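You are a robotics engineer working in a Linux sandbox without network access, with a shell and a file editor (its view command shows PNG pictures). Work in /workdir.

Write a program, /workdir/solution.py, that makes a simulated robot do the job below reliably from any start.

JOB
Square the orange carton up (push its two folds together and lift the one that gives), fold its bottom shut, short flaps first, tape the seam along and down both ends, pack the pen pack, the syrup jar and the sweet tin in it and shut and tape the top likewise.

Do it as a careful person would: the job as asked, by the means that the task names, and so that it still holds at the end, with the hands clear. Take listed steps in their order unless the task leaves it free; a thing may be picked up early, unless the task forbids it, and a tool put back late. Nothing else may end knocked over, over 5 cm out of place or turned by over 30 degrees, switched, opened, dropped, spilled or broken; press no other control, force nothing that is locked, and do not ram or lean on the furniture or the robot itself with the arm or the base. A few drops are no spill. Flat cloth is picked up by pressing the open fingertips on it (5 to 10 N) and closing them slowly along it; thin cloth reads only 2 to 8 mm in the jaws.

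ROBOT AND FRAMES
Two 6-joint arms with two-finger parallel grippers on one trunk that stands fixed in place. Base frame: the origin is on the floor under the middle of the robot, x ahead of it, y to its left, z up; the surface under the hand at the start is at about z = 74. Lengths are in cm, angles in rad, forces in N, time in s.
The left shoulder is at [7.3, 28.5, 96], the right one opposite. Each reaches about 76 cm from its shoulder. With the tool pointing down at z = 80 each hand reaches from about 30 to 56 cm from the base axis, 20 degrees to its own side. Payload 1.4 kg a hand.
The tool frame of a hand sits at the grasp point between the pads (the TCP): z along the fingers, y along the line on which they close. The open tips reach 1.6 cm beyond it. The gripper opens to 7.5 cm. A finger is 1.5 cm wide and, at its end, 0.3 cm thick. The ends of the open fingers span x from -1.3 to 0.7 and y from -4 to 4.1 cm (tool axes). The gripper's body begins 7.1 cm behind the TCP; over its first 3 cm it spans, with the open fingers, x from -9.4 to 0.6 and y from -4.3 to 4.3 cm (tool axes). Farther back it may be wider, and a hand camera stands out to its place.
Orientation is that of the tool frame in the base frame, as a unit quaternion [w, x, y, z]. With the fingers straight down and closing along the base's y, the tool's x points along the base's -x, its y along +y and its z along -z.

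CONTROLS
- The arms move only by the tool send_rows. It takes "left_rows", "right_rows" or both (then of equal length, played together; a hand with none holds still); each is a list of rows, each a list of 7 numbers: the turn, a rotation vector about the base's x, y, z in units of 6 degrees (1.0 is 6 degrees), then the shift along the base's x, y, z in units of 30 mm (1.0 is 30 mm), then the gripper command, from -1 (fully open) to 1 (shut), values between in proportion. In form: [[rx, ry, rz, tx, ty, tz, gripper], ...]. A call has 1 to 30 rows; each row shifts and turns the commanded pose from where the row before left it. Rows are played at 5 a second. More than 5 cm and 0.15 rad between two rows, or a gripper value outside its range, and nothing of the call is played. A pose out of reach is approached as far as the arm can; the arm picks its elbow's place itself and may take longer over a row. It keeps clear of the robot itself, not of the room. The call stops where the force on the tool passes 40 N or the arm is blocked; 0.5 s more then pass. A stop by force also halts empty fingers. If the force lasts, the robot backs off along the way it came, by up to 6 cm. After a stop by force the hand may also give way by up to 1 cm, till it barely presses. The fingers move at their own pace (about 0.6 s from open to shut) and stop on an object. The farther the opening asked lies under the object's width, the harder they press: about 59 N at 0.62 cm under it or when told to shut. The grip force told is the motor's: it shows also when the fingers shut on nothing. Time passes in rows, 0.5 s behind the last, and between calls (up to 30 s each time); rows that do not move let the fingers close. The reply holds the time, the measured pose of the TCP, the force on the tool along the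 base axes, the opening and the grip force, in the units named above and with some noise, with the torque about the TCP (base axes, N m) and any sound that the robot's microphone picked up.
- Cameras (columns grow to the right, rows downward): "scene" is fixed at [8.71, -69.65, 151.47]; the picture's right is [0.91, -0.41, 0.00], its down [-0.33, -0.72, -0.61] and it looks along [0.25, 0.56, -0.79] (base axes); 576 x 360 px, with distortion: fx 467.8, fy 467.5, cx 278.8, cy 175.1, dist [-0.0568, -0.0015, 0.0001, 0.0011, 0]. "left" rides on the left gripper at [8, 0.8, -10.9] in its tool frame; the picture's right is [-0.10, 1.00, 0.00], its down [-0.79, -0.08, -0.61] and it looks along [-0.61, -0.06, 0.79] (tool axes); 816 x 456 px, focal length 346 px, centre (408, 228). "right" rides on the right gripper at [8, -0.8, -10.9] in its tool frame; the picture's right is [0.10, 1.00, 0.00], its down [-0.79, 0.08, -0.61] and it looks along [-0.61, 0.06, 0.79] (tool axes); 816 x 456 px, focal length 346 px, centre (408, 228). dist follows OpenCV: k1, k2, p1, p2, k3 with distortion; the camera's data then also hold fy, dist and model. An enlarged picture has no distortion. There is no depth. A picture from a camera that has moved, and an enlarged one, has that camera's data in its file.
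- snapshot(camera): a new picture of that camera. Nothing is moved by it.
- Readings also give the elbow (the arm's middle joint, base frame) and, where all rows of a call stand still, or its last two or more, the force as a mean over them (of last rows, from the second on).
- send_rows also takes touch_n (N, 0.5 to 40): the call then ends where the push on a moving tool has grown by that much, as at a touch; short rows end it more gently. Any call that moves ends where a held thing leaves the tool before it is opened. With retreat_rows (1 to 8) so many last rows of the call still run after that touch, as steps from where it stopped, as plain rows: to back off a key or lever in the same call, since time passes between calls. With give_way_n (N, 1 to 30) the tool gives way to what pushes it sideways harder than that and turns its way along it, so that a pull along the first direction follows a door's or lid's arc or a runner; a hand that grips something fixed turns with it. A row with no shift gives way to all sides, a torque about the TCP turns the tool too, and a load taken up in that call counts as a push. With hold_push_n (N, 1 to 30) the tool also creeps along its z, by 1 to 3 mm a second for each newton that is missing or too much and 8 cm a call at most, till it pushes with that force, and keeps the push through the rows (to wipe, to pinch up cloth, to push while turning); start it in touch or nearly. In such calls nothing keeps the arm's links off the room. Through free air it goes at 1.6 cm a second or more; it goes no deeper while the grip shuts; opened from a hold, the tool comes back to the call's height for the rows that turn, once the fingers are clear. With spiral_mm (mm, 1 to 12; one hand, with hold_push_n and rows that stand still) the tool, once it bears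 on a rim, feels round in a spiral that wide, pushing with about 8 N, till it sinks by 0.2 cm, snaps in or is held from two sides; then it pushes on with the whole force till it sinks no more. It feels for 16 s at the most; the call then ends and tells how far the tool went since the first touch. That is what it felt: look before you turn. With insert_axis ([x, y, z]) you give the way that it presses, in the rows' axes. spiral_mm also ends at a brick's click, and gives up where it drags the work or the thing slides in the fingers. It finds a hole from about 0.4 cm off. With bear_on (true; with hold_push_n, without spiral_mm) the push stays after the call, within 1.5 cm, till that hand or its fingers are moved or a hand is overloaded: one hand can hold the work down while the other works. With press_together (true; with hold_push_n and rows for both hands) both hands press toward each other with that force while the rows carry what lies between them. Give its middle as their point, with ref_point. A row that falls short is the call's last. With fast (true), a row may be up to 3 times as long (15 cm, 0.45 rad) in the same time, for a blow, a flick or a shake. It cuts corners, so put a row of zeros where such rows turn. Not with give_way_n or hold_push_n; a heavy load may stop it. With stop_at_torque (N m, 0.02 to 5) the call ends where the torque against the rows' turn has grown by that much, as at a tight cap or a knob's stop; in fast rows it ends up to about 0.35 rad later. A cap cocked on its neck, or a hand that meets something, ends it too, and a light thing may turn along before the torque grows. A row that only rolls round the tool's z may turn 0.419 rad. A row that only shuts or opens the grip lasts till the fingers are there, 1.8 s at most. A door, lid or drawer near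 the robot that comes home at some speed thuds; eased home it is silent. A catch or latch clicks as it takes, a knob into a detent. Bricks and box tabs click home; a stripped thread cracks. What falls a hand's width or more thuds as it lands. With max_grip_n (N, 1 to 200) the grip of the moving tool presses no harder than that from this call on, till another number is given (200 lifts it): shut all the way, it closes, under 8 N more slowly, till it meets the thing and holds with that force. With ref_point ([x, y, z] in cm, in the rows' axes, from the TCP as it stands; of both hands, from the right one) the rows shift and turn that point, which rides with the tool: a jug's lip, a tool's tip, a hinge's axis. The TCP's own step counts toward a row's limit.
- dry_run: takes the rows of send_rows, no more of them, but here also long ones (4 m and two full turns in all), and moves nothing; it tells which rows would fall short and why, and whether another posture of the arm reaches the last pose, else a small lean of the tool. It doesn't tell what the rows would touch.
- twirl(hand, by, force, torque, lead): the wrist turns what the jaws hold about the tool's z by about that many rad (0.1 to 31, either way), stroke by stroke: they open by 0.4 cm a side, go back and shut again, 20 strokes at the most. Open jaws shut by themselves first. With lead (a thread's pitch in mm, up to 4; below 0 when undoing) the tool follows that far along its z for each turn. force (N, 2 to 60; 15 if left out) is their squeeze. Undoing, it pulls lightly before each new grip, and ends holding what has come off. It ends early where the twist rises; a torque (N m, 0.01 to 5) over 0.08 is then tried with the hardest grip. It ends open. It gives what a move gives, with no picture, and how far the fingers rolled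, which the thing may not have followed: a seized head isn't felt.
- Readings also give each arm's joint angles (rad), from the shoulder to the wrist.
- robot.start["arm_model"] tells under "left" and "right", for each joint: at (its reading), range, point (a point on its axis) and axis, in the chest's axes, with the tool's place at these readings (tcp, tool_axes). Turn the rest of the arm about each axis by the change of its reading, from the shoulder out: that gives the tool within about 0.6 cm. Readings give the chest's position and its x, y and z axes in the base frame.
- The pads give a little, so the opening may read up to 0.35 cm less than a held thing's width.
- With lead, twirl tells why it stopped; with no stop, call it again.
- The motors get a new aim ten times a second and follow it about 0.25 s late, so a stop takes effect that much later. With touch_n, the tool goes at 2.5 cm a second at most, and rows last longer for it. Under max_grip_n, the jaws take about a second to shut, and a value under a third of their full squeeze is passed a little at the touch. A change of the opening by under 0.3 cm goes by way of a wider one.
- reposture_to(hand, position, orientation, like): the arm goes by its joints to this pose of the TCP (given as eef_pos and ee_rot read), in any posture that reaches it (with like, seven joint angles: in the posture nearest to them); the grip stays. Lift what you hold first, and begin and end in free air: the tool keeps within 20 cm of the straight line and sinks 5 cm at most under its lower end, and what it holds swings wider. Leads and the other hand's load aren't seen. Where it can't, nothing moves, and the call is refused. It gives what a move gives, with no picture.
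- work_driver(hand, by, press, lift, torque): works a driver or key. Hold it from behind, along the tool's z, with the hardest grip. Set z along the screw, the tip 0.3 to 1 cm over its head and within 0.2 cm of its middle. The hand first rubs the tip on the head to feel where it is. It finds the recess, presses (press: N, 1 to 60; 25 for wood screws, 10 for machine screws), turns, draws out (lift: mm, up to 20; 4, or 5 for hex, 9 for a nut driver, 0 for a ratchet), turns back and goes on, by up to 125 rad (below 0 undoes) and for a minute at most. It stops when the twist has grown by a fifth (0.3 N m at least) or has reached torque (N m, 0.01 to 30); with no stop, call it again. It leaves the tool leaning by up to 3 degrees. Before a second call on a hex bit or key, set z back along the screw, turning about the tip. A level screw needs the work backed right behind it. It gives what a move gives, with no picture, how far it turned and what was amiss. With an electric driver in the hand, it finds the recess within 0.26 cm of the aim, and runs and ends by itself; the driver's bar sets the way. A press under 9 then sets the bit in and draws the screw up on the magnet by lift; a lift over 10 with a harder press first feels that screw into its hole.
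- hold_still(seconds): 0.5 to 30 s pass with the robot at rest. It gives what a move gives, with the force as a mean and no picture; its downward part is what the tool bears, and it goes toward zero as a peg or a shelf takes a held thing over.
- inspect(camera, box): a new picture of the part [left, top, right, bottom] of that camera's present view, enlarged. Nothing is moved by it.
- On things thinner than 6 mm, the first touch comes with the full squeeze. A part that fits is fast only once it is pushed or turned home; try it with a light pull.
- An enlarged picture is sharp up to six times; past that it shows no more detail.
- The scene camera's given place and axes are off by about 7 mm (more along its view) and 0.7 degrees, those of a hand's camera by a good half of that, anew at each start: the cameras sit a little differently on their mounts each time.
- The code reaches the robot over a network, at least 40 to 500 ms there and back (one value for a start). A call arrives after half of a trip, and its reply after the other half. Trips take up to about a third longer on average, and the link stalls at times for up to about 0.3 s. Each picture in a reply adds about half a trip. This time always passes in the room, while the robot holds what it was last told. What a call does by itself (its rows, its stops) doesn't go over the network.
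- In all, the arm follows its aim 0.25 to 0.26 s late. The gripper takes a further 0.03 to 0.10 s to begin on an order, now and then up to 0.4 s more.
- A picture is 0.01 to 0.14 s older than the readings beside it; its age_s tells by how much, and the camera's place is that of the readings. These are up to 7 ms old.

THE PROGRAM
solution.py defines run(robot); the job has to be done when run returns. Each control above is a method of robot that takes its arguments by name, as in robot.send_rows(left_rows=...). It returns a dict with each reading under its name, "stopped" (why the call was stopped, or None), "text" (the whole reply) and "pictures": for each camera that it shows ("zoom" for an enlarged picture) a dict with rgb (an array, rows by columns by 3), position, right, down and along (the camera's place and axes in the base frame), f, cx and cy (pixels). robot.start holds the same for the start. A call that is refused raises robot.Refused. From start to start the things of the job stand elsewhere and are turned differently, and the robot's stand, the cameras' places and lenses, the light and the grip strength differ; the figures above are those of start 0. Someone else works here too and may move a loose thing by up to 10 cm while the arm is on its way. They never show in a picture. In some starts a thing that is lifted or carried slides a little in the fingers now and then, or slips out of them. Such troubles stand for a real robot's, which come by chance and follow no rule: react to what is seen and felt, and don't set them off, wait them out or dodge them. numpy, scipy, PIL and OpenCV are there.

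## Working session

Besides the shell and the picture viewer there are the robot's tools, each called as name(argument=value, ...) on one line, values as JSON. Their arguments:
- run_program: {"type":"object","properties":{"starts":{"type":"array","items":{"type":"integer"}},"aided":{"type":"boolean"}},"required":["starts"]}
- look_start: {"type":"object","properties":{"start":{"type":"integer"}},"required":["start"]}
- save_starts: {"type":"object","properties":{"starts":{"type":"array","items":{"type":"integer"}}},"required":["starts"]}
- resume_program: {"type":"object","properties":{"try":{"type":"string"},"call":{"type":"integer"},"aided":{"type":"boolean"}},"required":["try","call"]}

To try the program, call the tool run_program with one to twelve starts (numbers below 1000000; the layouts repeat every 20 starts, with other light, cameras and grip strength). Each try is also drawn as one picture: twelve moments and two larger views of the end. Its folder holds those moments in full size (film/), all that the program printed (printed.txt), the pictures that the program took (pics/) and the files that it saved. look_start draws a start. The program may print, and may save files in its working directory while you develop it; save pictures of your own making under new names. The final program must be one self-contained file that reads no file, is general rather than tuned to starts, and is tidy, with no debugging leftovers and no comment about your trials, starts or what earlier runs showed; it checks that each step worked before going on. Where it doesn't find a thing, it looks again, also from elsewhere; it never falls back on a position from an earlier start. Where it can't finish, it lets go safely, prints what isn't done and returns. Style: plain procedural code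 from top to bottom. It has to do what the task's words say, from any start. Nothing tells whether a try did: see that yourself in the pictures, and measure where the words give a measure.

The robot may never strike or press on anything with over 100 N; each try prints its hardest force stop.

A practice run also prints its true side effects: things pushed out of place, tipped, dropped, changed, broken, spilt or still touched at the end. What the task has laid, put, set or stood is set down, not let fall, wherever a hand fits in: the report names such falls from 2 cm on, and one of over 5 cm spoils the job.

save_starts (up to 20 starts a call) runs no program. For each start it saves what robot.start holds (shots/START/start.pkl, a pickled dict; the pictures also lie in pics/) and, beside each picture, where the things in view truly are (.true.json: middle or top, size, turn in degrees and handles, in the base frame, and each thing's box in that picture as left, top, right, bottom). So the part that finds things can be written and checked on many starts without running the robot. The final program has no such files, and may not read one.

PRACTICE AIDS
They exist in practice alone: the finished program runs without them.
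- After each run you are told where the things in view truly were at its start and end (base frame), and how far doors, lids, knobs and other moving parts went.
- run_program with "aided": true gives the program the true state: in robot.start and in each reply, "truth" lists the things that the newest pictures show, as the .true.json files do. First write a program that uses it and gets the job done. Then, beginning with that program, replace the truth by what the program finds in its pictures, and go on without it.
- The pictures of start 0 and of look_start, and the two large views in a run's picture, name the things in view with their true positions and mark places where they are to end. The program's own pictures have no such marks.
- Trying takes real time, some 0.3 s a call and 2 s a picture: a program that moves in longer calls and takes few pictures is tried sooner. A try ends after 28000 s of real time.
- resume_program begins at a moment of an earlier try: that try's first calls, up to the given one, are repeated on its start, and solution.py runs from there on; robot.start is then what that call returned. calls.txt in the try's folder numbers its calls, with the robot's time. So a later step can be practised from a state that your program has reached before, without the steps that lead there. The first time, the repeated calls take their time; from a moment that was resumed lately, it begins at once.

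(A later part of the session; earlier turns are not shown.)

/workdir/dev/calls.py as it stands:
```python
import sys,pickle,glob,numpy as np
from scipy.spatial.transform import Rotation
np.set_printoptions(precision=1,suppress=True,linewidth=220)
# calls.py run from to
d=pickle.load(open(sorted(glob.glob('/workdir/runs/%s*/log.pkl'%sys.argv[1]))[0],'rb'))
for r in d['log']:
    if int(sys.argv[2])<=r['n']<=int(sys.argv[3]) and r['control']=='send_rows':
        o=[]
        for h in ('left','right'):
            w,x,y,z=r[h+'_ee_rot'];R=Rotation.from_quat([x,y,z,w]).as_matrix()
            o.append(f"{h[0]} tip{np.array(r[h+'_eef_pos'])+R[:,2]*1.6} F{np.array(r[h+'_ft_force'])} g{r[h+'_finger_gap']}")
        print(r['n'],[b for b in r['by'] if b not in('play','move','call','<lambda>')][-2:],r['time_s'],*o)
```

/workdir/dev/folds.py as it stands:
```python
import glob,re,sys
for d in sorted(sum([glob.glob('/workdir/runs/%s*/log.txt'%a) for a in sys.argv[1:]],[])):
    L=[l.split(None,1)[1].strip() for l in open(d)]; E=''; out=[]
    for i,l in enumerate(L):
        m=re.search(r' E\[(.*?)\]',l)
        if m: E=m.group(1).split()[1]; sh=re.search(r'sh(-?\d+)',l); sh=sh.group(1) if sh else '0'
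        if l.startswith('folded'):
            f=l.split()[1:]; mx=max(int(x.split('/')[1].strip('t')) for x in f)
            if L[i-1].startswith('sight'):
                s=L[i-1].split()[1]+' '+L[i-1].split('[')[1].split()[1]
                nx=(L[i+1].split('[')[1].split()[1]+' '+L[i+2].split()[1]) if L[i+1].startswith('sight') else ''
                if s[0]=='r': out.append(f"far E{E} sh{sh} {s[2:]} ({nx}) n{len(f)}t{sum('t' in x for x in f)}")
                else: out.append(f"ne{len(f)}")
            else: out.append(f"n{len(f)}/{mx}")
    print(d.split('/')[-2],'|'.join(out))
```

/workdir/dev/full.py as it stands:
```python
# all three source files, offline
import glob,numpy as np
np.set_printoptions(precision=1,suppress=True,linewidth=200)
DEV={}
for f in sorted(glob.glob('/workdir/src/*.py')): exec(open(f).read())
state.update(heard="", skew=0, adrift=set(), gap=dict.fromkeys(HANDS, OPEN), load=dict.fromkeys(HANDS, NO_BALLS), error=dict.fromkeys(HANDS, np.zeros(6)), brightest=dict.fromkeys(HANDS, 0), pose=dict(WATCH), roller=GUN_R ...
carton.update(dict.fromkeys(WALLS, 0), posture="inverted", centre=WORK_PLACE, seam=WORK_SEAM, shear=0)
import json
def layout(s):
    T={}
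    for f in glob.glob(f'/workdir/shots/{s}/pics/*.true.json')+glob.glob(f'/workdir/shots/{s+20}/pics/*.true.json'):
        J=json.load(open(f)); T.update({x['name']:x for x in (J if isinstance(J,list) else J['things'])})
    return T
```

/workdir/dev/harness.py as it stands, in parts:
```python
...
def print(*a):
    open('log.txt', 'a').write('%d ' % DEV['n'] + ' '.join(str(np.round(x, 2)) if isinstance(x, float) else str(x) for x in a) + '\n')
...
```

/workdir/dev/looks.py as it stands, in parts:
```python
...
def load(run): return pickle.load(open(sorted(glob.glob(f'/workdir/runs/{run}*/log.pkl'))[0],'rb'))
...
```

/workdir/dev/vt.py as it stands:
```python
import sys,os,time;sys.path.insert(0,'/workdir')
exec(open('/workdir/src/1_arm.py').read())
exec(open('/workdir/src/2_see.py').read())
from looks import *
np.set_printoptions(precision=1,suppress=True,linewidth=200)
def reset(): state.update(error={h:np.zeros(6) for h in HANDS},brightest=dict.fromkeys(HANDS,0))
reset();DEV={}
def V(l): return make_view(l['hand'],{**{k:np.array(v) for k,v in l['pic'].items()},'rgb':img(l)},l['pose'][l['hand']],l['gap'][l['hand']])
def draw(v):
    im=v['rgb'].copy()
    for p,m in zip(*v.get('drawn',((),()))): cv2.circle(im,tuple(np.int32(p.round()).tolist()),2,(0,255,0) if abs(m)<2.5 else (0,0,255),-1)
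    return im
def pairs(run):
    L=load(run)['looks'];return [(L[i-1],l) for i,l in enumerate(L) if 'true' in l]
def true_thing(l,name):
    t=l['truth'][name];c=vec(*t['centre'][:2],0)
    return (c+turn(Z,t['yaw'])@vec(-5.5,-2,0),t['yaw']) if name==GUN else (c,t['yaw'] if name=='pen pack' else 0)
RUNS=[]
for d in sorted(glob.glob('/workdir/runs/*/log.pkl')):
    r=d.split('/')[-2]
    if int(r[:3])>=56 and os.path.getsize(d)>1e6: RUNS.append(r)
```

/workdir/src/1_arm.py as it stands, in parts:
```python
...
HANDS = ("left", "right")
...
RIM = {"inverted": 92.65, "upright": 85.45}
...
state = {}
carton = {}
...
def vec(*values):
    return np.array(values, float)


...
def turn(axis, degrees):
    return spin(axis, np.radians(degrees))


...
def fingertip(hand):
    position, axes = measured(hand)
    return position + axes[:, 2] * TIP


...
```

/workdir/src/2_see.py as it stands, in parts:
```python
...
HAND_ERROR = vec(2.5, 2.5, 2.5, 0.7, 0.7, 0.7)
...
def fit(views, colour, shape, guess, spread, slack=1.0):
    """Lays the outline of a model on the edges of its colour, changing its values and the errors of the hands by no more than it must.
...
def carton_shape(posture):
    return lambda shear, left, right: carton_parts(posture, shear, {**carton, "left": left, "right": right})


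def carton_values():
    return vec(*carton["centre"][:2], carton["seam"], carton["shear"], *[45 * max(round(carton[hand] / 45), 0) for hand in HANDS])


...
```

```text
truly, at the start (base frame, cm): orange carton middle [42.9, -13.0, 74.2], turned -72.0 degrees; pen pack middle [34.4, 14.6, 75.1], turned -39.0 degrees; orange carton inside top [38.2, -14.5, 81.8], turned -72.0 degrees; syrup jar middle [37.4, 3.3, 75.9], turned -159.0 degrees; sweet tin middle [56.1, 9.8, 75.4], turned -67.0 degrees; orange carton front bottom flap middle [34.0, -15.8, 74.2], turned to 0.0 degrees (shut 90.0, open 0.0); orange carton left bottom flap middle [33.5, -12.8, 74.8], turned to 0.0 degrees (shut 90.0, open 0.0); orange carton back bottom flap middle [38.6, -30.1, 75.1], turned to 0.0 degrees (shut 90.0, open 0.0); orange carton left wall middle [42.0, -10.1, 74.8], turned to 2.0 degrees (shut 90.0, open 0.0); orange carton back wall middle [47.5, -27.2, 75.1], turned to 178.0 degrees (shut 90.0, open 0.0); orange carton left top flap middle [50.6, -7.4, 74.8], turned to 0.0 degrees (shut 90.0, open 0.0); orange carton front top flap middle [51.9, -10.1, 74.2], turned to 0.0 degrees (shut 90.0, open 0.0); orange carton back top flap middle [56.4, -24.4, 75.1], turned to 0.0 degrees (shut 90.0, open 0.0); red tape gun middle [47.5, -54.7, 76.9], turned 11.0 degrees; leaflet middle [76.5, -21.7, 87.3], turned -92.0 degrees
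truly, at the end (base frame, cm): orange carton middle [42.9, 8.4, 87.1], turned 162.0 degrees; pen pack middle [42.9, 20.4, 75.1], turned 1.0 degrees; orange carton inside top [40.4, 1.1, 92.1], turned 162.0 degrees; syrup jar middle [30.3, 20.5, 75.9], turned -140.0 degrees; sweet tin middle [54.7, 20.2, 76.6], turned -105.0 degrees; orange carton left wall middle [50.3, -2.2, 87.1], turned to 87.8 degrees (shut 90.0, open 0.0); orange carton left bottom flap middle [46.7, -0.9, 92.2], turned to 91.3 degrees (shut 90.0, open 0.0); orange carton back wall middle [37.5, -6.0, 87.1], turned to 92.2 degrees (shut 90.0, open 0.0); orange carton left top flap middle [50.3, -2.2, 78.2], turned to -0.0 degrees (shut 90.0, open 0.0); orange carton back bottom flap middle [38.7, -2.4, 92.7], turned to 90.2 degrees (shut 90.0, open 0.0); orange carton back top flap middle [37.5, -5.9, 77.8], turned to 1.8 degrees (shut 90.0, open 0.0); orange carton front bottom flap middle [41.7, 4.8, 92.7], turned to 90.3 degrees (shut 90.0, open 0.0); orange carton right bottom flap middle [33.6, 3.2, 92.3], turned to 90.0 degrees (shut 90.0, open 0.0); orange carton right wall middle [30.0, 4.6, 87.1], turned to 87.8 degrees (shut 90.0, open 0.0); leaflet middle [76.5, -21.7, 87.3], turned -92.0 degrees; orange carton front top flap middle [42.9, 8.5, 77.8], turned to -1.0 degrees (shut 90.0, open 0.0)
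truly, parts that move: orange carton front bottom flap turns from 90 (shut) to 0 (open) degrees: 0 at the start, -8.2 to 90.4 on the way, 90.3 at the end; orange carton left bottom flap turns from 90 (shut) to 0 (open) degrees: 0 at the start, -14.6 to 172 on the way, 91.3 at the end; orange carton back bottom flap turns from 90 (shut) to 0 (open) degrees: 0 at the start, -4 to 90.4 on the way, 90.2 at the end; orange carton left wall turns from 90 (shut) to 0 (open) degrees: 2 at the start, 2 to 133.4 on the way, 87.8 at the end; orange carton back wall turns from 90 (shut) to 0 (open) degrees: 178 at the start, 46.6 to 178 on the way, 92.2 at the end; orange carton left top flap turns from 90 (shut) to 0 (open) degrees: 0 at the start, 0 to 0 on the way, -0 at the end; orange carton front top flap turns from 90 (shut) to 0 (open) degrees: 0 at the start, -3.2 to 9.4 on the way, -1 at the end; orange carton back top flap turns from 90 (shut) to 0 (open) degrees: 0 at the start, -7 to 4.3 on the way, 1.8 at the end

start 52: the program ran to its end; ended at 1217 s after 599 calls; force stops 0; side effects: none; picture: runs/079_start52/film.png
truly, at the start (base frame, cm): orange carton middle [38.5, -15.9, 74.2], turned -87.0 degrees; pen pack middle [54.8, 3.8, 75.1], turned 80.0 degrees; orange carton inside top [33.5, -16.2, 81.8], turned -87.0 degrees; syrup jar middle [29.9, 9.2, 75.9], turned 95.0 degrees; sweet tin middle [37.8, 4.5, 75.4], turned 136.0 degrees; orange carton back wall middle [39.2, -30.9, 75.1], turned to 178.0 degrees (shut 90.0, open 0.0); orange carton back bottom flap middle [29.9, -31.4, 75.1], turned to 0.0 degrees (shut 90.0, open 0.0); orange carton right wall middle [39.4, -33.9, 74.4], turned to 2.0 degrees (shut 90.0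, open 0.0); orange carton right bottom flap middle [30.4, -34.4, 74.4], turned to -0.0 degrees (shut 90.0, open 0.0); orange carton back top flap middle [48.6, -30.4, 75.1], turned to 0.0 degrees (shut 90.0, open 0.0); orange carton front bottom flap middle [29.1, -16.4, 74.2], turned to 0.0 degrees (shut 90.0, open 0.0); orange carton left wall middle [38.3, -12.9, 74.8], turned to 2.0 degrees (shut 90.0, open 0.0); orange carton left bottom flap middle [29.3, -13.4, 74.8], turned to 0.0 degrees (shut 90.0, open 0.0); orange carton front top flap middle [47.8, -15.5, 74.2], turned to 0.0 degrees (shut 90.0, open 0.0); orange carton left top flap middle [47.3, -12.5, 74.8], turned to 0.0 degrees (shut 90.0, open 0.0); leaflet middle [70.6, -27.7, 87.3], turned -91.0 degrees
truly, at the end (base frame, cm): orange carton middle [44.1, 7.8, 87.1], turned 152.0 degrees; pen pack middle [41.9, 20.6, 75.1], turned -179.0 degrees; orange carton inside top [40.4, 1.0, 92.1], turned 152.0 degrees; syrup jar middle [30.2, 20.5, 75.9], turned 113.0 degrees; sweet tin middle [57.9, 20.7, 75.4], turned 167.0 degrees; orange carton left wall middle [49.5, -3.9, 87.1], turned to 87.5 degrees (shut 90.0, open 0.0); orange carton left bottom flap middle [46.3, -2.0, 92.3], turned to 91.0 degrees (shut 90.0, open 0.0); orange carton left top flap middle [49.5, -3.9, 78.2], turned to 0.0 degrees (shut 90.0, open 0.0); orange carton back wall middle [36.2, -5.4, 87.1], turned to 92.5 degrees (shut 90.0, open 0.0); orange carton back bottom flap middle [38.0, -2.1, 92.7], turned to 90.1 degrees (shut 90.0, open 0.0); orange carton back top flap middle [36.3, -5.3, 77.8], turned to 1.9 degrees (shut 90.0, open 0.0); orange carton front bottom flap middle [42.2, 4.4, 92.7], turned to 90.3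 degrees (shut 90.0, open 0.0); leaflet middle [70.6, -27.7, 87.3], turned -91.0 degrees; orange carton right bottom flap middle [34.0, 4.3, 92.3], turned to 90.4 degrees (shut 90.0, open 0.0); orange carton right wall middle [30.7, 6.2, 87.1], turned to 87.5 degrees (shut 90.0, open 0.0); orange carton front top flap middle [44.1, 7.8, 77.8], turned to -1.1 degrees (shut 90.0, open 0.0)
truly, parts that move: orange carton back wall turns from 90 (shut) to 0 (open) degrees: 178 at the start, 51.2 to 178 on the way, 92.5 at the end; orange carton back bottom flap turns from 90 (shut) to 0 (open) degrees: 0 at the start, -3.7 to 90.3 on the way, 90.1 at the end; orange carton right wall turns from 90 (shut) to 0 (open) degrees: 2 at the start, 2 to 128.8 on the way, 87.5 at the end; orange carton right bottom flap turns from 90 (shut) to 0 (open) degrees: -0 at the start, -0 to 172 on the way, 90.4 at the end; orange carton back top flap turns from 90 (shut) to 0 (open) degrees: 0 at the start, -2.1 to 2.7 on the way, 1.9 at the end; orange carton front bottom flap turns from 90 (shut) to 0 (open) degrees: 0 at the start, -7.8 to 90.4 on the way, 90.3 at the end; orange carton left wall turns from 90 (shut) to 0 (open) degrees: 2 at the start, 2 to 128.8 on the way, 87.5 at the end; orange carton left bottom flap turns from 90 (shut) to 0 (open) degrees: 0 at the start, -10.3 to 172 on the way, 91 at the end

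start 54: the program ran to its end; ended at 1174 s after 596 calls; force stops 0; side effects: none; picture: runs/079_start54/film.png
truly, at the start (base frame, cm): orange carton middle [36.0, -16.6, 74.2], turned -67.0 degrees; pen pack middle [28.6, 19.0, 75.1], turned -68.0 degrees; orange carton inside top [31.4, -18.5, 81.8], turned -67.0 degrees; syrup jar middle [30.8, 4.4, 75.9], turned -83.0 degrees; sweet tin middle [38.6, 5.8, 75.4], turned -115.0 degrees; orange carton back bottom flap middle [33.1, -34.1, 75.1], turned to 0.0 degrees (shut 90.0, open 0.0); orange carton front bottom flap middle [27.3, -20.2, 74.2], turned to 0.0 degrees (shut 90.0, open 0.0); orange carton left bottom flap middle [26.5, -17.3, 74.8], turned to 0.0 degrees (shut 90.0, open 0.0); orange carton back wall middle [41.7, -30.5, 75.1], turned to 178.0 degrees (shut 90.0, open 0.0); orange carton right bottom flap middle [34.6, -36.7, 74.4], turned to -0.0 degrees (shut 90.0, open 0.0); orange carton left wall middle [34.8, -13.9, 74.8], turned to 2.0 degrees (shut 90.0, open 0.0); orange carton right wall middle [42.9, -33.3, 74.4], turned to 2.0 degrees (shut 90.0, open 0.0); orange carton back top flap middle [50.4, -26.9, 75.1], turned to 0.0 degrees (shut 90.0, open 0.0); orange carton front top flap middle [44.7, -13.0, 74.2], turned to 0.0 degrees (shut 90.0, open 0.0); orange carton left top flap middle [43.1, -10.4, 74.8], turned to 0.0 degrees (shut 90.0, open 0.0); red tape gun middle [35.8, -58.5, 76.9], turned 19.0 degrees
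truly, at the end (base frame, cm): orange carton middle [44.0, 8.3, 79.7], turned -29.0 degrees; red tape gun middle [36.1, -58.8, 76.9], turned 19.0 degrees; orange carton left top flap middle [34.6, 4.9, 84.2], turned to 100.5 degrees (shut 90.0, open 0.0); orange carton left wall middle [31.3, 6.5, 79.7], turned to 87.4 degrees (shut 90.0, open 0.0); orange carton front top flap middle [42.2, 5.0, 85.3], turned to 90.6 degrees (shut 90.0, open 0.0); orange carton back top flap middle [39.1, -2.1, 85.3], turned to 90.0 degrees (shut 90.0, open 0.0); orange carton right top flap middle [46.6, -2.0, 84.8], turned to 92.4 degrees (shut 90.0, open 0.0); orange carton back wall middle [37.3, -5.5, 79.7], turned to 92.6 degrees (shut 90.0, open 0.0); orange carton back bottom flap middle [39.1, -2.1, 74.2], turned to 90.0 degrees (shut 90.0, open 0.0); orange carton right wall middle [50.0, -3.7, 79.7], turned to 87.4 degrees (shut 90.0, open 0.0)
truly, parts that move: orange carton back bottom flap turns from 90 (shut) to 0 (open) degrees: 0 at the start, -0.3 to 90.4 on the way, 90 at the end; orange carton front bottom flap turns from 90 (shut) to 0 (open) degrees: 0 at the start, -5.5 to 90.4 on the way, 90.1 at the end; orange carton left bottom flap turns from 90 (shut) to 0 (open) degrees: 0 at the start, -10 to 172 on the way, 89.7 at the end; orange carton back wall turns from 90 (shut) to 0 (open) degrees: 178 at the start, 50.8 to 178 on the way, 92.6 at the end; orange carton right bottom flap turns from 90 (shut) to 0 (open) degrees: -0 at the start, -0 to 172 on the way, 89.7 at the end; orange carton left wall turns from 90 (shut) to 0 (open) degrees: 2 at the start, 2 to 129.2 on the way, 87.4 at the end; orange carton right wall turns from 90 (shut) to 0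 (open) degrees: 2 at the start, 2 to 129.2 on the way, 87.4 at the end; orange carton back top flap turns from 90 (shut) to 0 (open) degrees: 0 at the start, -5.1 to 90.4 on the way, 90 at the end
```

```bash
cd /workdir; cat > dev/brief.py <<'E'
import glob,re,sys,collections
for d in sorted(glob.glob('/workdir/runs/%s*/log.txt'%sys.argv[1])):
    out=[];last=None
    for l in open(d):
        n,t=l.strip().split(None,1)
        if t.startswith('=='): st=t.split()[1]
        if t.startswith('Trouble'): out.append(f"{n}#{st} "+re.sub(r'the |; .*|stopped in row \d+|row \d+:?','',t.split(': ',1)[1])[:48].strip())
        if t.startswith('yellower') and len(sys.argv)>2: out.append(n+' y '+t[9:])
        if t.startswith('EXC'): out.append(n+' '+t[:70])
    print(d.split('/')[-2][4:],f'[{st}]','|'.join(out))
E
python3 dev/brief.py 079; for s in 25 47 44 53 49 51 52; do echo $s; grep -E "yellower" runs/079_start$s/log.txt | head -3 | tr '\n' '|'; done
```

```text
start21 [end] 
start25 [5] 77#4 (right hand): arm was blocked|108#4 (right hand): arm was blocked|157#4 near flap stuck.|185#4 (right hand): arm was blocked|219#4 (right hand): arm was blocked|268#4 near flap stuck.|308#4 near flap stuck.|355#4 near flap stuck.|375#4 (right hand): arm was blocked|424#4 near flap stuck.|464#4 near flap stuck.|550#4 far flap stuck.|715#4 right flap stuck.|1233 EXC Defeat('several tries to tape the seam failed') ['experiment:1598'
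start40 [0] 15 EXC Defeat('the syrup jar cannot be found') ['experiment:1598', 'steps
start44 [5] 102#4 (right hand): arm was blocked|145#4 fingers did not get down behind near flap.|178#4 fingers did not pinch near flap.|220#4 fingers did not pinch near flap.|772 EXC Defeat('several tries to tape the seam failed') ['experiment:1598'
start46 [end] 119#4 near flap stuck.|159#4 fingers did not get down behind near flap.|195#4 fingers did not get down behind near flap.|231#4 fingers did not get down behind near flap.|267#4 fingers did not get down behind near flap.|303#4 fingers did not get down behind near flap.
start47 [5] 118#4 near flap stuck.|165#4 near flap stuck.|205#4 near flap stuck.|225#4 (right hand): arm was blocked|274#4 near flap stuck.|313#4 fingers did not pinch near flap.|865 EXC Defeat('several tries to tape the seam failed') ['experiment:1598'
start49 [5] 615 EXC Defeat('several tries to tape the seam failed') ['experiment:1598'
start50 [end] 
start51 [5] 37#1 (left hand): held thing left tool|70#2 fold slipped off fingertips.|117#4 (right hand): arm was blocked|159#4 near flap stuck.|206#4 near flap stuck.|246#4 near flap stuck.|293#4 near flap stuck.|317#4 (right hand): arm was blocked|366#4 near flap stuck.|406#4 near flap stuck.|998 EXC Defeat('several tries to tape the seam failed') ['experiment:1598'
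start52 [5] 599 EXC Defeat('several tries to tape the seam failed') ['experiment:1598'
start53 [5] 10#1 fingers missed syrup jar.|108#4 fingers did not pinch near flap.|657 EXC Defeat('several tries to tape the seam failed') ['experiment:1598'
start54 [end] 415#10 fingers did not pinch near flap.
25
827 yellower 7777777772 7777798884 787 777|894 yellower 7777777773 7777998833 777 878|955 yellower 7777777778 7778988339 777 452|47
500 yellower 7777889999 3776778789 000 986|564 yellower 7777889999 7777777899 778 976|622 yellower 7777889999 6766777899 777 977|44
404 yellower 7667667577 6644435899 777 556|462 yellower 7676766577 6555545999 877 465|520 yellower 6777666577 4322248999 888 565|53
289 yellower 7777777786 7777888899 777 667|353 yellower 7777788898 7777888999 777 976|411 yellower 7777788999 7777888899 777 976|49
240 yellower 7777777775 7778788999 772 777|299 yellower 7777777775 5777889999 871 777|357 yellower 7666665553 7877878999 772 776|51
617 yellower 6777777888 7777888889 878 877|676 yellower 7777777888 7777888888 088 877|735 yellower 7777778888 7777888888 477 877|52
251 yellower 7655666564 7667788999 777 666|309 yellower 7666776663 7677779999 777 777|367 yellower 7666666662 7767789999 777 777|
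```

```bash
cd /workdir && for s in 25 47 51 46; do awk '$1>=60 && $1<=165' runs/079_start$s/log.txt | grep -E "folded|sight|edge|pinched| inv" | sed 's/  */ /g' | cut -c1-170; echo; done; python3 dev/calls.py 079_start25 69 77 | cut -c1-170;  python3 dev/folds.py 079 | cut -c1-330
```

```text
65 inv [41.2 1.5] se-20 sh-2 le-9 ri1 tu0.50 in0.97 E[0.4 0.8] 0 0
69 sight l 0.77 [-0.7 0.2 2. ]
87 inv [40.3 -0. ] se-12 sh9 le-9 ri1 in0.96 E[0.2 0.8] 1 -0
94 inv [41. 1.5] se-24 sh6 le-4 ri3 in0.97 E[0.1 0.7] 0 -1
98 sight l 0.79 [-0.2 -0.7 1.4]
118 inv [40.2 -0.3] se-15 sh11 le-8 in0.96 E[0.2 0.7] -0 -1 n7
125 inv [40.9 1.4] se-25 sh5 le-5 ri3 in0.97 E[0.1 0.7] -0 -1 n7
129 sight l 0.72 [ 0.1 -0.6 0.9]
156 folded 4/1 6/3 9/4 10/6 12/8 14/10 1/1 4/3 7/5 9/6 11/8 14/10 17/10 18/10 2/1 4/3 7/5 11/6 13/8 15/10 19/10 22/10 23/10 23/10 26/10 26/10 27/10 28/10 28/10 28/10 28/1
165 inv [40.7 -0.1] se-18 sh9 le-5 ri1 in0.97 E[0.2 0.7] -0 -1 n17

86 inv [41.3 1.1] se-22 sh5 le-4 ri1 tu0.54 in0.96 E[ 0.1 -0. ] -0 -0
90 sight l 0.35 [ 0.5 -0.4 -0.3]
117 folded -1/2 1/4 3/5 6/7 7/9 9/10 10/10 11/10 11/10 11/10 11/10 11/10 11/10 12/10 12/10 12/10 12/10 12/10 12/10 12/10 12/10 12/10 12/10 12/10 13/10 13/10
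126 inv [40.6 0.4] se-16 sh10 le-3 ri2 in0.95 E[0.2 0.2] 0 0
133 inv [40.6 1.3] se-26 sh2 le-5 in0.96 E[0. 0.1] 0 0
137 sight l 0.39 [ 0.6 -0.5 -0.4]
164 folded -0/2 1/4 3/5 5/7 7/9 10/10 12/10 12/10 12/10 13/10 13/10 13/10 13/10 13/10 13/10 13/10 13/10 13/10 13/10 13/10 14/10 14/10 14/10 14/10 14/10 14/10

105 inv [41. 1.] se-24 sh-5 le-7 ri1 tu0.45 in0.97 E[0.2 0.4] 0 0
109 sight l 0.76 [-0.9 -1.1 2.3]
127 inv [40. 0.2] se-20 sh4 le-2 ri2 in0.96 E[0.2 0.1] 1 -1 n5
131 sight l 0.6 [-0.4 0.2 2.5]
158 folded 1/1 3/3 4/5 6/7 8/9 10/10 3/1 5/3 9/4 10/6 12/8 13/10 15/10 15/10 16/10 16/10 16/10 16/10 15/10 15/10 16/10 16/10 15/10 16/10 16/10 16/10 16/10 15/10 15/10 15/

80 inv [40.5 0.9] se-19 sh12 le-2 tu0.54 in0.96 E[ 0.4 -0.2] 1 -1
87 inv [40.5 1. ] se-22 sh8 le-1 in0.97 E[ 0.4 -0.2] 1 -1
91 sight l 0.48 [0.5 0.4 1.2]
118 folded -3/2 -1/4 2/6 6/7 12/8 17/9 21/10 24/10 25/10 26/10 26/10 26/10 26/10 26/10 26/10 26/10 26/10 26/10 26/10 26/10 26/10 26/10 26/10 26/10 26/10 26/10
127 inv [39.8 -0.5] se-13 sh8 le2 ri-1 in0.97 E[ 0.4 -0.2] 0 -1 n23
134 inv [40.4 1.1] se-24 sh5 le1 in0.96 E[ 0.3 -0.2] 0 -1 n23
138 sight l 0.56 [-0.7 -2.3 1.1]
155 folded 5/1 9/2 14/3 18/5 21/6 23/8 26/10 29/10 30/10t 31/10t 36/10t 39/10t 39/10t 53/9t 71/8t 89/7
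158 sight l 0.83 [-1.3 -2.4 1.6]
158 edge -3.5 0.11

70 ['shut_flap', 'fold_flap'] 157.7 l tip[33.1  4.6 98.2] F[-4.8  3.6 -4.4] g7.47 r tip[51.4 -2.2 96.9] F[-1.2  0.5 -0.1] g0.26
71 ['shut_flap', 'fold_flap'] 158.8 l tip[34.6  4.  98.5] F[ 2.1 -2.1  2.7] g7.47 r tip[51.  -2.1 96.8] F[-3.9 -0.7 -0.4] g0.26
72 ['shut_flap', 'fold_flap'] 159.9 l tip[34.6  3.7 97.9] F[-1.8  1.3  0.4] g7.47 r tip[51.1 -2.  96.9] F[-1.4 -0.3  0.4] g0.26
73 ['shut_flap', 'fold_flap'] 161.1 l tip[34.8  3.6 97.8] F[-4.   1.7  3.2] g7.5 r tip[51.1 -1.9 96.9] F[-6.9 -1.8 -0.3] g0.26
74 ['shut_flap', 'fold_flap'] 162.2 l tip[34.8  3.4 97.2] F[-4.5  0.9  2.4] g7.5 r tip[51.  -1.8 97. ] F[ 8.6  0.6 -1.2] g0.26
75 ['shut_flap', 'fold_flap'] 163.3 l tip[34.9  3.3 97. ] F[-3.  -0.2  5.3] g7.5 r tip[50.8 -1.7 97. ] F[ 3.6 -1.4  0.1] g0.26
76 ['shut_flap', 'fold_flap'] 164.5 l tip[35.   3.2 96.7] F[-11.8   3.9  -1.9] g7.5 r tip[50.6 -1.6 97.1] F[ 9.9 -1.1  1.5] g0.27
77 ['shut_flap', 'fold_flap'] 166.1 l tip[34.   3.5 96.4] F[ 0.5 -0.3  0.4] g7.47 r tip[52.1 -2.  97.1] F[0.5 0.2 0.7] g0.26
079_start21 ne14|far E-0.6 sh1 -1.8 (-2.8 -0.55) n10t0|n10/8|n10/6|ne17|far E-0.2 sh-3 -2.2 (-1.8 -0.75) n11t0|n12/9|n14/13
079_start25 ne40|ne44|ne26|ne26|ne32|ne26|ne20|far E0.8 sh2 2.2 () n26t22|ne10|far E0.8 sh2 2.4 (0.3 0.35) n16t7|n11/7|n16/16|n26/16|n26/16
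079_start40 
079_start44 ne39|ne12|ne14|ne12|far E0.4 sh2 0.2 (-0.1 1.25) n11t0|n12/9|n13/11
079_start46 ne26|ne16|ne12|ne12|ne12|ne12|ne13|far E-0.1 sh2 -0.5 (-0.4 -0.05) n10t0|n16/16|n12/10|ne17|far E0.7 sh-3 -0.8 (-0.1 -0.15) n11t0|n15/16|n14/13
079_start47 ne26|ne26|ne26|ne32|ne18|ne14|far E0.2 sh3 1.8 (1.4 2.5) n12t3|n13/11|n17/16
079_start49 ne22|far E0.2 sh2 -0. (-0.8 0.3) n11t1|n11/10|n13/11
079_start50 ne15|far E-0.7 sh2 -1.6 (-2.2 -1.1) n10t0|n11/9|n11/7|ne14|far E0.2 sh-3 -2.2 (-1.7 -0.65) n11t0|n12/10|n12/8
079_start51 ne32|ne26|ne26|ne26|ne36|ne26|ne13|far E0.3 sh2 2.3 (1.5 1.9) n21t11|n12/9|n26/16
079_start52 ne15|far E-0.6 sh1 0.6 (-1. -0.6) n11t0|n11/9|n14/14
079_start53 ne15|ne12|far E-0.1 sh2 0.2 (-1.4 0.65) n10t0|n11/8|n12/8
079_start54 ne16|far E0.2 sh2 0.7 (-1.1 -0.35) n10t0|n11/9|n12/9|ne20|ne10|far E0.2 sh-3 0.2 (0.3 -0.4) n11t1|n11/9|n12/10
```

```bash
cd /workdir && cat > /tmp/g.py <<'E'
from full import *
import pickle,re
for d in sorted(glob.glob('runs/079*')):
    T=open(d+'/log.txt').read(); D=pickle.load(open(d+'/log.pkl','rb'))
    cl=[float(x) for x in re.findall(r'clamp ([\d.]+)',T)]
    if not cl: continue
    sq=[l for l in D['log'] if 'square_up' in l['by'] and 'travel' not in l['by']][0]; state['reply']=sq
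    sr=np.array([[float(v) for v in x.split()] for x in re.findall(r'sight r [\d.]+ \[(.*)\]',T)]); sl=np.array([[float(v) for v in x.split()] for x in re.findall(r'sight l 0.[789]\d* \[(.*)\]',T)])
    ro=np.array([[float(v) for v in x] for x in re.findall(r'roller (\S+) (\S+)',T)])
    print(d[-2:],'clamp %.1f'%np.median(cl),'table',np.array([fingertip(h)[2]-74 for h in HANDS]),'sr',np.median(sr,0),'sl',np.median(sl,0),'roller',np.median(ro,0))
E
./py /tmp/g.py; cat dev/vsight.py | cut -c1-250
```

```text
21 clamp 16.1 table [-0.2  0.9] sr [-1.1 -2.  -0.6] sl [-0.2  1.2 -0.5] roller [-1.2  0.9]
25 clamp 15.3 table [-0.6 -0.5] sr [0.6 2.2 1. ] sl [ 0.1 -0.5  1.1] roller [-0.  -0.9]
44 clamp 15.1 table [-0.1 -0.1] sr [0.7 0.1 0.1] sl [-0.4 -0.9  1.1] roller [-1.2 -0. ]
46 clamp 15.9 table [0.6 0.5] sr [ 0.  -0.5 -0.2] sl [-1.2 -1.4  1.6] roller [-0.2  1. ]
47 clamp 14.7 table [-0.1 -0. ] sr [0.  1.6 0.8] sl [ 1.5 -0.7  1. ] roller [ 0.9 -0.7]
49 clamp 15.5 table [ 0.  -0.2] sr [ 0.5 -0.4 -0.1] sl [ 1.4 -0.1 -0.1] roller [-1.   0.2]
50 clamp 16.1 table [0.2 0.5] sr [-0.2 -2.  -0.8] sl [-0.8 -0.3  0.2] roller [-1.6  0.8]
51 clamp 15.1 table [ 0.2 -0.4] sr [0.8 1.9 1.2] sl [ 0.6 -0.3  0. ] roller [ 0.3 -1. ]
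52 clamp 15.7 table [0.1 0.4] sr [ 0.3 -0.2  0.3] sl [1.3 0.7 0.1] roller [ 1.7 -0.6]
53 clamp 15.7 table [-0.   0.5] sr [-0.3 -0.6  0. ] sl [0.8 0.5 0.2] roller [0.5 0.1]
54 clamp 16.4 table [0.4 0.5] sr [-0.2  0.2  0.3] sl [-1.9  0.5 -0.1] roller [ 0.5 -0.3]
from vt import *
ims=[];print_=print
for a in sys.argv[2:]:
    r,n0,n1=a.split(':');reset();L=load(r)['looks']
    for l in L[:8]: V(l)
    for l in L:
        if l['kind'] in sys.argv[1] and int(n0)<=l['n']<=int(n1):
            carton.update(l['carton']);v=V(l);look=lambda h:v;v['error']=np.zeros(6)
            s=fit([v],'orange',carton_shape(carton['posture']),carton_values(),vec(1.5,1.5,4,4,6,6));print(l['n'],l['kind'],'%.2f'%s[1],s[2]-carton_values(),s[3][0])
            ims.append(draw(v)[::-1,::-1])
grid(ims,3,.62)
```

```bash
cd /workdir && for s in 25 51 46 47; do grep -B1 -A1 -E "folded.*/1[56]" runs/079_start$s/log.txt | sed 's/  */ /g' | cut -c1-200 | grep -v "^--"; done; cat dev/rel.py | head -20 | cut -c1-200
```

```text
654 inv [42.6 1.2] se-29 fa90 ne90 le66 ri13 in0.83 E[-0.4 1.6] 1 -3
672 folded 4/1 10/2 15/3 18/5 22/6 23/8 26/10 31/11 36/12 48/12 54/13 58/14 62/16 66/16 80/15 103/13
678 inv [40.1 -3.6] se-26 sh1 fa90 ne90 le49 ri7 in0.89 E[-0. 0.9] -0 -1
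685 inv [41.1 1.3] se-25 sh1 fa90 ne90 le49 ri4 in0.93 E[0.1 0.6] 1 -1
713 folded 5/1 12/1 17/3 20/4 23/6 26/7 29/9 30/11 32/13 34/15 39/16 51/16 55/16 56/16 57/16 59/16 59/16 60/16 62/16 65/16 68/16 72/16 73/16 74/16 74/16 74/16
715 Trouble while trying to fold the flaps: the right flap stuck.
723 inv [40.5 2.4] se-22 sh-2 fa90 ne90 le47 in0.78 E[-1. 1.6] 1 -5
751 folded 7/0 18/0 30/0 38/1 45/1 50/3 54/4 57/6 61/7 65/8 65/11 66/13 67/15 68/16 69/16 69/16 69/16 71/16 71/16 72/16 75/16 76/16 76/16 77/16 77/16 77/16
757 inv [41.7 2.8] se-20 sh1 fa90 ne90 le48 ri77 in0.94 E[-0.1 1.4] 0 -2
512 inv [40.7 1.6] se-23 sh1 fa90 ne90 le55 ri4 in0.90 E[0.3 0.6] 1 -1
540 folded 5/1 12/1 17/3 21/4 23/6 26/7 28/9 30/11 32/13 36/14 38/16 51/16 54/16 56/16 56/16 57/16 59/16 60/16 63/16 64/16 65/16 67/16 72/16 74/16 76/16 77/16
546 inv [40.5 1.9] se-19 sh2 fa90 ne90 le49 ri53 in0.91 E[0.3 0. ] 1 -1
378 inv [39.4 0.5] se-25 sh1 fa90 ne90 le-3 ri-1 in0.97 E[ 0.5 -0.1] 1 -1 n88 f92
396 folded -3/2 1/4 4/5 6/7 8/9 12/10 19/11 30/11 42/11 56/10 78/8 80/10 81/12 81/14 82/16 83/16
402 inv [39.8 1.4] se-23 sh1 fa90 ne90 le57 ri4 in0.93 E[0.5 0.2] 1 -1
631 upr [40.8 1.1] se-29 sh-3 fa90 ne90 le-2 ri2 up0.98 E[ 0.4 -0. ] 0 -1 n88 f90
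648 folded -1/2 2/3 5/5 8/7 11/8 15/10 21/11 29/11 40/11 51/11 61/11 78/10 81/12 81/14 82/16
654 upr [41. 1.7] se-28 sh-3 fa90 ne90 le52 ri2 up0.98 E[0.3 0.3] 0 -1
405 inv [39.1 1.5] se-24 sh2 fa90 ne90 le50 ri2 in0.95 E[0.3 0.1] 0 -0
424 folded 5/1 12/1 17/3 22/4 27/5 29/7 32/8 36/10 37/12 40/13 48/14 58/14 63/15 68/16 75/16 82/16 86/16
430 inv [39.2 2.4] se-25 sh2 fa90 ne90 le49 ri52 in0.91 E[ 0.3 -0.1] 0 -0
# rel.py run from to : tips relative to the carton as last located
import sys,pickle,glob,numpy as np
from scipy.spatial.transform import Rotation
np.set_printoptions(precision=1,suppress=True,linewidth=220)
d=pickle.load(open(sorted(glob.glob('/workdir/runs/%s*/log.pkl'%sys.argv[1]))[0],'rb'))
c=[l['true'] for l in d['looks'] if 'true' in l and l['n']<=int(sys.argv[2])][-1]
T=Rotation.from_euler('z',c['seam'],degrees=True).as_matrix();o=c['centre']+[0,0,{'inverted':92.65,'upright':85.45}.get(c['posture'],74)]
for r in d['log']:
    if int(sys.argv[2])<=r['n']<=int(sys.argv[3]) and r['control']=='send_rows':
        s=[]
        for h in ('left','right'):
            w,x,y,z=r[h+'_ee_rot'];R=Rotation.from_quat([x,y,z,w]).as_matrix()
            s.append(f"{h[0]}{(np.array(r[h+'_eef_pos'])+R[:,2]*1.6-o)@T} F{np.round(np.array(r[h+'_ft_force'])@T).astype(int)}")
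        print(r['n'],*[' '.join(x.split()) for x in s])
```

```bash
cd /workdir && python3 dev/rel.py 079_start51 513 540 | awk 'NR%2==1'; python3 dev/rel.py 079_start25 724 751 | awk 'NR%5==1'; cat sheet | cut -c1-220; ls runs/079_start25/pics | grep zoom.png | tr '\n' ' '
```

```text
513 l[-0.3 12.3 -1.9] F[-3 0 1] r[ 0.3 -11.1 10.5] F[-2 0 -1]
515 l[-0. 8.6 -1.9] F[5 2 1] r[ 0.5 -6.8 5.1] F[-1 -3 -1]
517 l[ 0.1 8.9 -2. ] F[0 3 0] r[ 0.5 -5.8 4.5] F[ -3 -10 -4]
519 l[ 0.1 9. -2. ] F[2 6 0] r[ 0.5 -5.3 4.4] F[ 0 -6 5]
521 l[ 0.1 9. -2. ] F[-3 7 0] r[ 0.5 -5.1 4. ] F[ -1 -12 4]
523 l[ 0. 8.9 -2. ] F[ 2 10 0] r[ 0.4 -5.1 3.4] F[ -2 -15 4]
525 l[ 0. 8.5 -2. ] F[ 0 12 -1] r[ 0.4 -4.8 3.1] F[ -1 -14 9]
527 l[-0.7 7.9 -2. ] F[-3 8 0] r[ 0.5 -4.2 2.2] F[ 2 -9 18]
529 l[-0.7 7.9 -2. ] F[-2 7 1] r[ 0.4 -4.2 2.1] F[ 0 -10 19]
531 l[-0.7 7.9 -2. ] F[-2 7 1] r[ 0.4 -4.1 1.9] F[ -3 -11 20]
533 l[-0.7 8. -2. ] F[-3 7 -1] r[ 0.4 -4. 1.6] F[ -3 -11 21]
535 l[-0.7 8. -2. ] F[-4 5 0] r[ 0.4 -4. 1.5] F[-3 -9 22]
537 l[-0.7 8.1 -2. ] F[-3 4 0] r[ 0.3 -3.9 1.1] F[ -5 -10 20]
539 l[-0.7 8.4 -2.1] F[-1 5 1] r[ 0.3 -3.7 0.9] F[ -3 -10 23]
724 l[-1.4 13.5 -1.8] F[-5 -2 -1] r[-1. -9.6 10.4] F[-2 -2 -2]
729 l[-1.1 9.7 -1.8] F[ 1 -1 1] r[-0.8 -3. 4.1] F[-2 -3 0]
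734 l[-1.4 9.2 -1.6] F[-2 1 0] r[-0.8 -1.8 2.5] F[ 0 -1 7]
739 l[-1.4 9.1 -1.5] F[-1 3 -1] r[-1. -1.8 1.8] F[-1 -4 18]
744 l[-1.4 9.1 -1.6] F[-3 1 0] r[-1. -1.7 1.6] F[-2 -7 20]
749 l[-1.4 9.4 -1.6] F[0 4 0] r[-1.1 -1.3 1.2] F[-3 -7 23]
#!/usr/bin/env python3
import sys,glob,os
from PIL import Image,ImageDraw
# sheet [run-prefix|-] [cols] [from] [to] [scale] [filter] ; filter 'film' = film frames
a=sys.argv[1:]+[None]*6
d=sorted(glob.glob('/workdir/runs/*'))
d=d[-1] if a[0] in(None,'-') else [x for x in d if os.path.basename(x).startswith(a[0])][0]
cols=int(a[1] or 3);fs=sorted(glob.glob(d+'/film/*')) if a[5]=='film' else [f for f in sorted(glob.glob(d+'/pics/*.png')) if not os.path.basename(f).startswith('000') and (a[5] or '') in os.path.basename(f)]
fs=fs[int(a[2] or 0):int(a[3] or 999)];sc=float(a[4] or 1);w,h=int(576*sc),int((360 if a[5] in('film','zoom','scene') else 322)*sc)
W=Image.new('RGB',(w*cols,h*((len(fs)+cols-1)//cols)))
for k,f in enumerate(fs):
    i=Image.open(f).convert('RGB');i=i.resize((w,int(i.height*w/i.width)),Image.LANCZOS);ImageDraw.Draw(i).text((3,3),os.path.basename(f)[:-4],fill=(0,255,255));W.paste(i,(k%cols*w,k//cols*h))
W.save('/workdir/v/a.png');print(d,len(fs))
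100_zoom.png 136_zoom.png 190_zoom.png 220_zoom.png 257_zoom.png 309_zoom.png 351_zoom.png 400_zoom.png 421_zoom.png 472_zoom.png 514_zoom.png 603_zoom.png 773_zoom.png 
```

```bash
cd /workdir && ./sheet 079_start25 3 0 3 0.6 zoom
```

```text
/workdir/runs/079_start25 3
```

View /workdir/v/a.png

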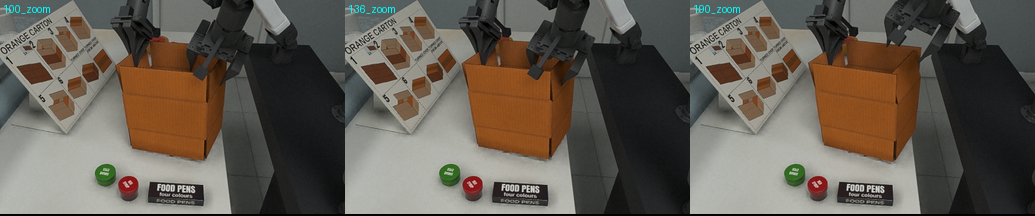

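```bash
cd /workdir && cat dev/looks.py | cut -c1-200; cat > dev/herr.py <<'E'
from vt import *
import pickle
from multiprocessing import Pool
HAND_ERROR[:]=(5,5,5,2,2,2)
def one(r):
    reset();L=load(r)['looks'];out=[];true=None;cnt={}
    for l in L[:10]: V(l)
    for i,l in enumerate(L):
        nx=L[min(i+1,len(L)-1)]
        if 'true' in l: true=l['true']
        kind=l['kind']
        if kind=='locate_carton':
            if 'true' in nx and 'true' not in l: true=nx['true']
            elif 'true' not in l: continue
        elif kind!='sighted': continue
        if true['posture'] not in RIM: continue
        if kind=='sighted':
            by=[x for x in load(r)['log'] if x['n']==l['n']][0]['by']; kind=[b for b in by if b in('shut_flap','crease','hold_long_flaps')][-1]
        key=(kind,l['hand'],true['posture']); cnt[key]=cnt.get(key,0)+1
        if cnt[key]>4: continue
        carton.update(true); carton.update(near=l['carton']['near'],far=l['carton']['far'])
        v=V(l);v['error']=np.zeros(6)
        s=fit([v],'orange',carton_shape(carton['posture']),carton_values(),vec(.01,.01,.01,2,4,4))
        out.append((key,l['n'],s[1],s[3][0],l['pose'][l['hand']]))
    return r,out
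if __name__=='__main__':
    import functools; load=functools.lru_cache(1)(load)
    R=dict(Pool(2).map(one,[r for r in RUNS if r.startswith(sys.argv[1]) and '40' not in r])); pickle.dump(R,open('/tmp/herr.pkl','wb'))
E
time ./py dev/herr.py 079; cat > /tmp/g.py <<'E'
from vt import *
import pickle
R=pickle.load(open('/tmp/herr.pkl','rb'));T=turn(Z,-26)
for h in HANDS:
  print(h)
  for r,o in R.items():
    s=r[-2:]
    for kind in ('locate_carton','shut_flap','crease','hold_long_flaps'):
        e=np.array([np.r_[p[1]@x[:3]@T,p[1]@x[3:]@T] for k,n,sh,x,p in o if k==(kind,h,'inverted') and sh>.6])
        if len(e): m=np.median(e,0); s+=f" |{kind[0]} {m[:3].round().astype(int)} {m[3:]} {e[:,3:].std(0).max():.1f}"
    print(' '.join(s.split()))
E
./py /tmp/g.py
```

```text
import pickle,cv2,numpy as np,glob,sys
def load(run): return pickle.load(open(sorted(glob.glob(f'/workdir/runs/{run}*/log.pkl'))[0],'rb'))
def img(l): return cv2.imdecode(l['pic']['rgb'],1)
def grid(ims,cols,sc=1,name='a'):
    ims=[cv2.resize(np.ascontiguousarray(i[:,:,::-1]),None,fx=sc,fy=sc,interpolation=cv2.INTER_AREA) for i in ims]
    ims+=[ims[0]*0]*(-len(ims)%cols)
    cv2.imwrite(f'/workdir/v/{name}.png',np.vstack([np.hstack(ims[i:i+cols]) for i in range(0,len(ims),cols)]))
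left
21 |l [-1 -2 3] [-0.2 -0.1 0.5] 0.1 |s [-2 -2 -3] [-0.3 1.2 0.3] 0.0 |c [ 2 -2 -1] [-0.1 0.3 0.5] 0.0 |h [ 6 -2 2] [-1. -2.8 0.2] 1.1
25 |l [-2 -4 1] [-0.1 -0.4 0.5] 0.2 |s [ -4 -10 -3] [-1.5 1.1 -2.2] 0.6 |c [ 1 -6 -2] [-0.5 0.8 0.2] 1.0 |h [ 6 -3 0] [-2.8 -3.7 0.5] 0.9
44 |l [-2 1 1] [ 0.6 -0.3 -1. ] 0.1 |s [ 8 1 -6] [ 0.7 0.6 -0.3] 0.4 |c [ 6 -4 -4] [ 0.8 1.1 -1.8] 0.7 |h [5 3 0] [ 0.3 -0.6 -0.9] 0.5
46 |l [2 1 0] [-0.3 0.5 -0.2] 0.1 |s [ 3 -1 -5] [ 0.1 2. -0.7] 0.1 |c [ 5 -6 1] [-1.1 -0.6 -2.3] 0.3 |h [3 1 0] [-0.5 0.3 -0.1] 0.0
47 |l [-2 4 2] [-0.3 0.5 -0.3] 0.1 |c [ 9 0 -3] [0.5 1.2 0.3] 0.5 |h [0 3 1] [-0.2 1. -0.9] 0.2
49 |l [ 0 -2 0] [-0.2 -0. 0.1] 0.1 |s [ 1 -5 -4] [-0.3 0.5 -1.6] 0.0 |c [ 2 -4 -2] [-0.6 1.1 -0.6] 0.0 |h [-1 -1 0] [ 0. -0.1 0.3] 1.4
50 |l [ 2 -2 0] [-0. -0. 0.2] 0.1 |s [-1 -3 -6] [ 0.1 2.1 -0.2] 0.0 |c [ 6 -3 -2] [-0.6 -0.4 0.2] 0.0 |h [ 1 -1 0] [ 0.2 -0.5 0.4] 0.0
51 |l [0 0 2] [-0.2 0.4 -0.2] 0.2 |s [ 0 -7 0] [-1.2 0.7 -3.1] 0.9 |c [ 1 -3 0] [-0. 1.1 -1.9] 0.0 |h [8 0 1] [-1. -2. -0.2] 1.0
52 |l [0 1 1] [-0.2 0. 0.2] 0.2 |s [-1 -1 3] [ 0.1 0.8 -1.2] 0.0 |h [6 1 0] [-1.2 -1.2 -0.2] 0.7
53 |l [-1 1 3] [-0.3 -0.2 0.1] 0.2 |s [-3 -1 -1] [-0.4 2.1 -1.1] 0.7 |c [5 0 3] [-0.6 -0.2 0. ] 0.9 |h [-1 2 3] [ 0.2 0.2 -0.1] 0.2
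54 |l [ 4 -4 0] [ 0.2 -0.4 0.8] 0.2 |s [-2 -5 -2] [ 2.1 -3.1 -1.9] 0.0 |c [ 3 -7 -2] [ 1.4 0.8 -0.4] 0.0 |h [ 2 -4 1] [ 0.2 -1.3 0.9] 0.1
right
21 |l [ 4 -4 1] [-1.1 0.8 0.9] 0.2 |s [ 1 -7 -3] [-1.5 0.3 1.5] 0.0 |c [ 7 -4 1] [-0.8 0.4 0.7] 0.0
25 |l [-4 4 -1] [-0.4 -0.6 -0.3] 0.2 |s [-1 3 -4] [-0.2 -0.3 -1.7] 0.1 |c [1 4 4] [ 0.9 -1.1 -1.7] 0.0
44 |l [ 1 1 -1] [-0.6 0.2 0.3] 0.1 |s [ 0 0 -3] [-0.8 0.1 -0.2] 0.0 |c [4 2 2] [ 0.4 -1.4 -0.5] 0.0
46 |l [ 1 -1 -1] [-0.5 0. 0.6] 0.2 |s [ 1 -2 -1] [-0.8 0.5 0. ] 0.0 |c [ 2 -1 3] [ 0.2 -0. 0.2] 0.0
47 |l [-3 1 -3] [ 0.1 0. -0. ] 0.1 |s [-2 2 -4] [-0.5 -0.2 -1. ] 0.0 |c [1 2 0] [ 0.8 -1.8 -1.3] 0.0
49 |l [ 1 2 -3] [-0.7 0.1 0.4] 0.2 |s [-1 2 -5] [-0.9 0.3 0.1] 0.0 |c [3 3 1] [ 0.3 -0.2 -0.3] 0.0
50 |l [ 3 -2 0] [-0.8 1. 1. ] 0.1 |s [ 1 -4 -2] [-1.1 0.1 1.3] 0.0 |c [ 5 -2 3] [-0.3 1.3 0.7] 0.0
51 |l [-3 4 -2] [-0. -0.4 -0.1] 0.2 |s [-2 4 -5] [-0.7 0.2 -1.6] 0.0 |c [ 0 5 -1] [ 0.2 -1.9 -1.7] 0.0
52 |l [-1 0 -1] [ 0.3 0.8 -0.4] 0.5 |s [ 0 0 -4] [-0.7 0.1 -0.1] 0.0 |c [1 1 2] [ 0.2 1.4 -0.6] 0.0
53 |l [ 0 -2 -1] [-0.1 0.5 0.8] 0.1 |s [-1 -2 -4] [-0.9 0.1 0.2] 0.0 |c [ 4 -1 2] [ 0.3 0.3 -0.2] 0.0
54 |l [-2 -1 -1] [-0.2 0.2 0.4] 0.2 |s [-1 -1 -3] [-0.4 0.1 -0.4] 0.0 |c [ 0 -1 2] [ 0.5 0.7 -0.4] 0.0
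real	0m25.091s
user	0m47.775s
sys	0m0.549s
```

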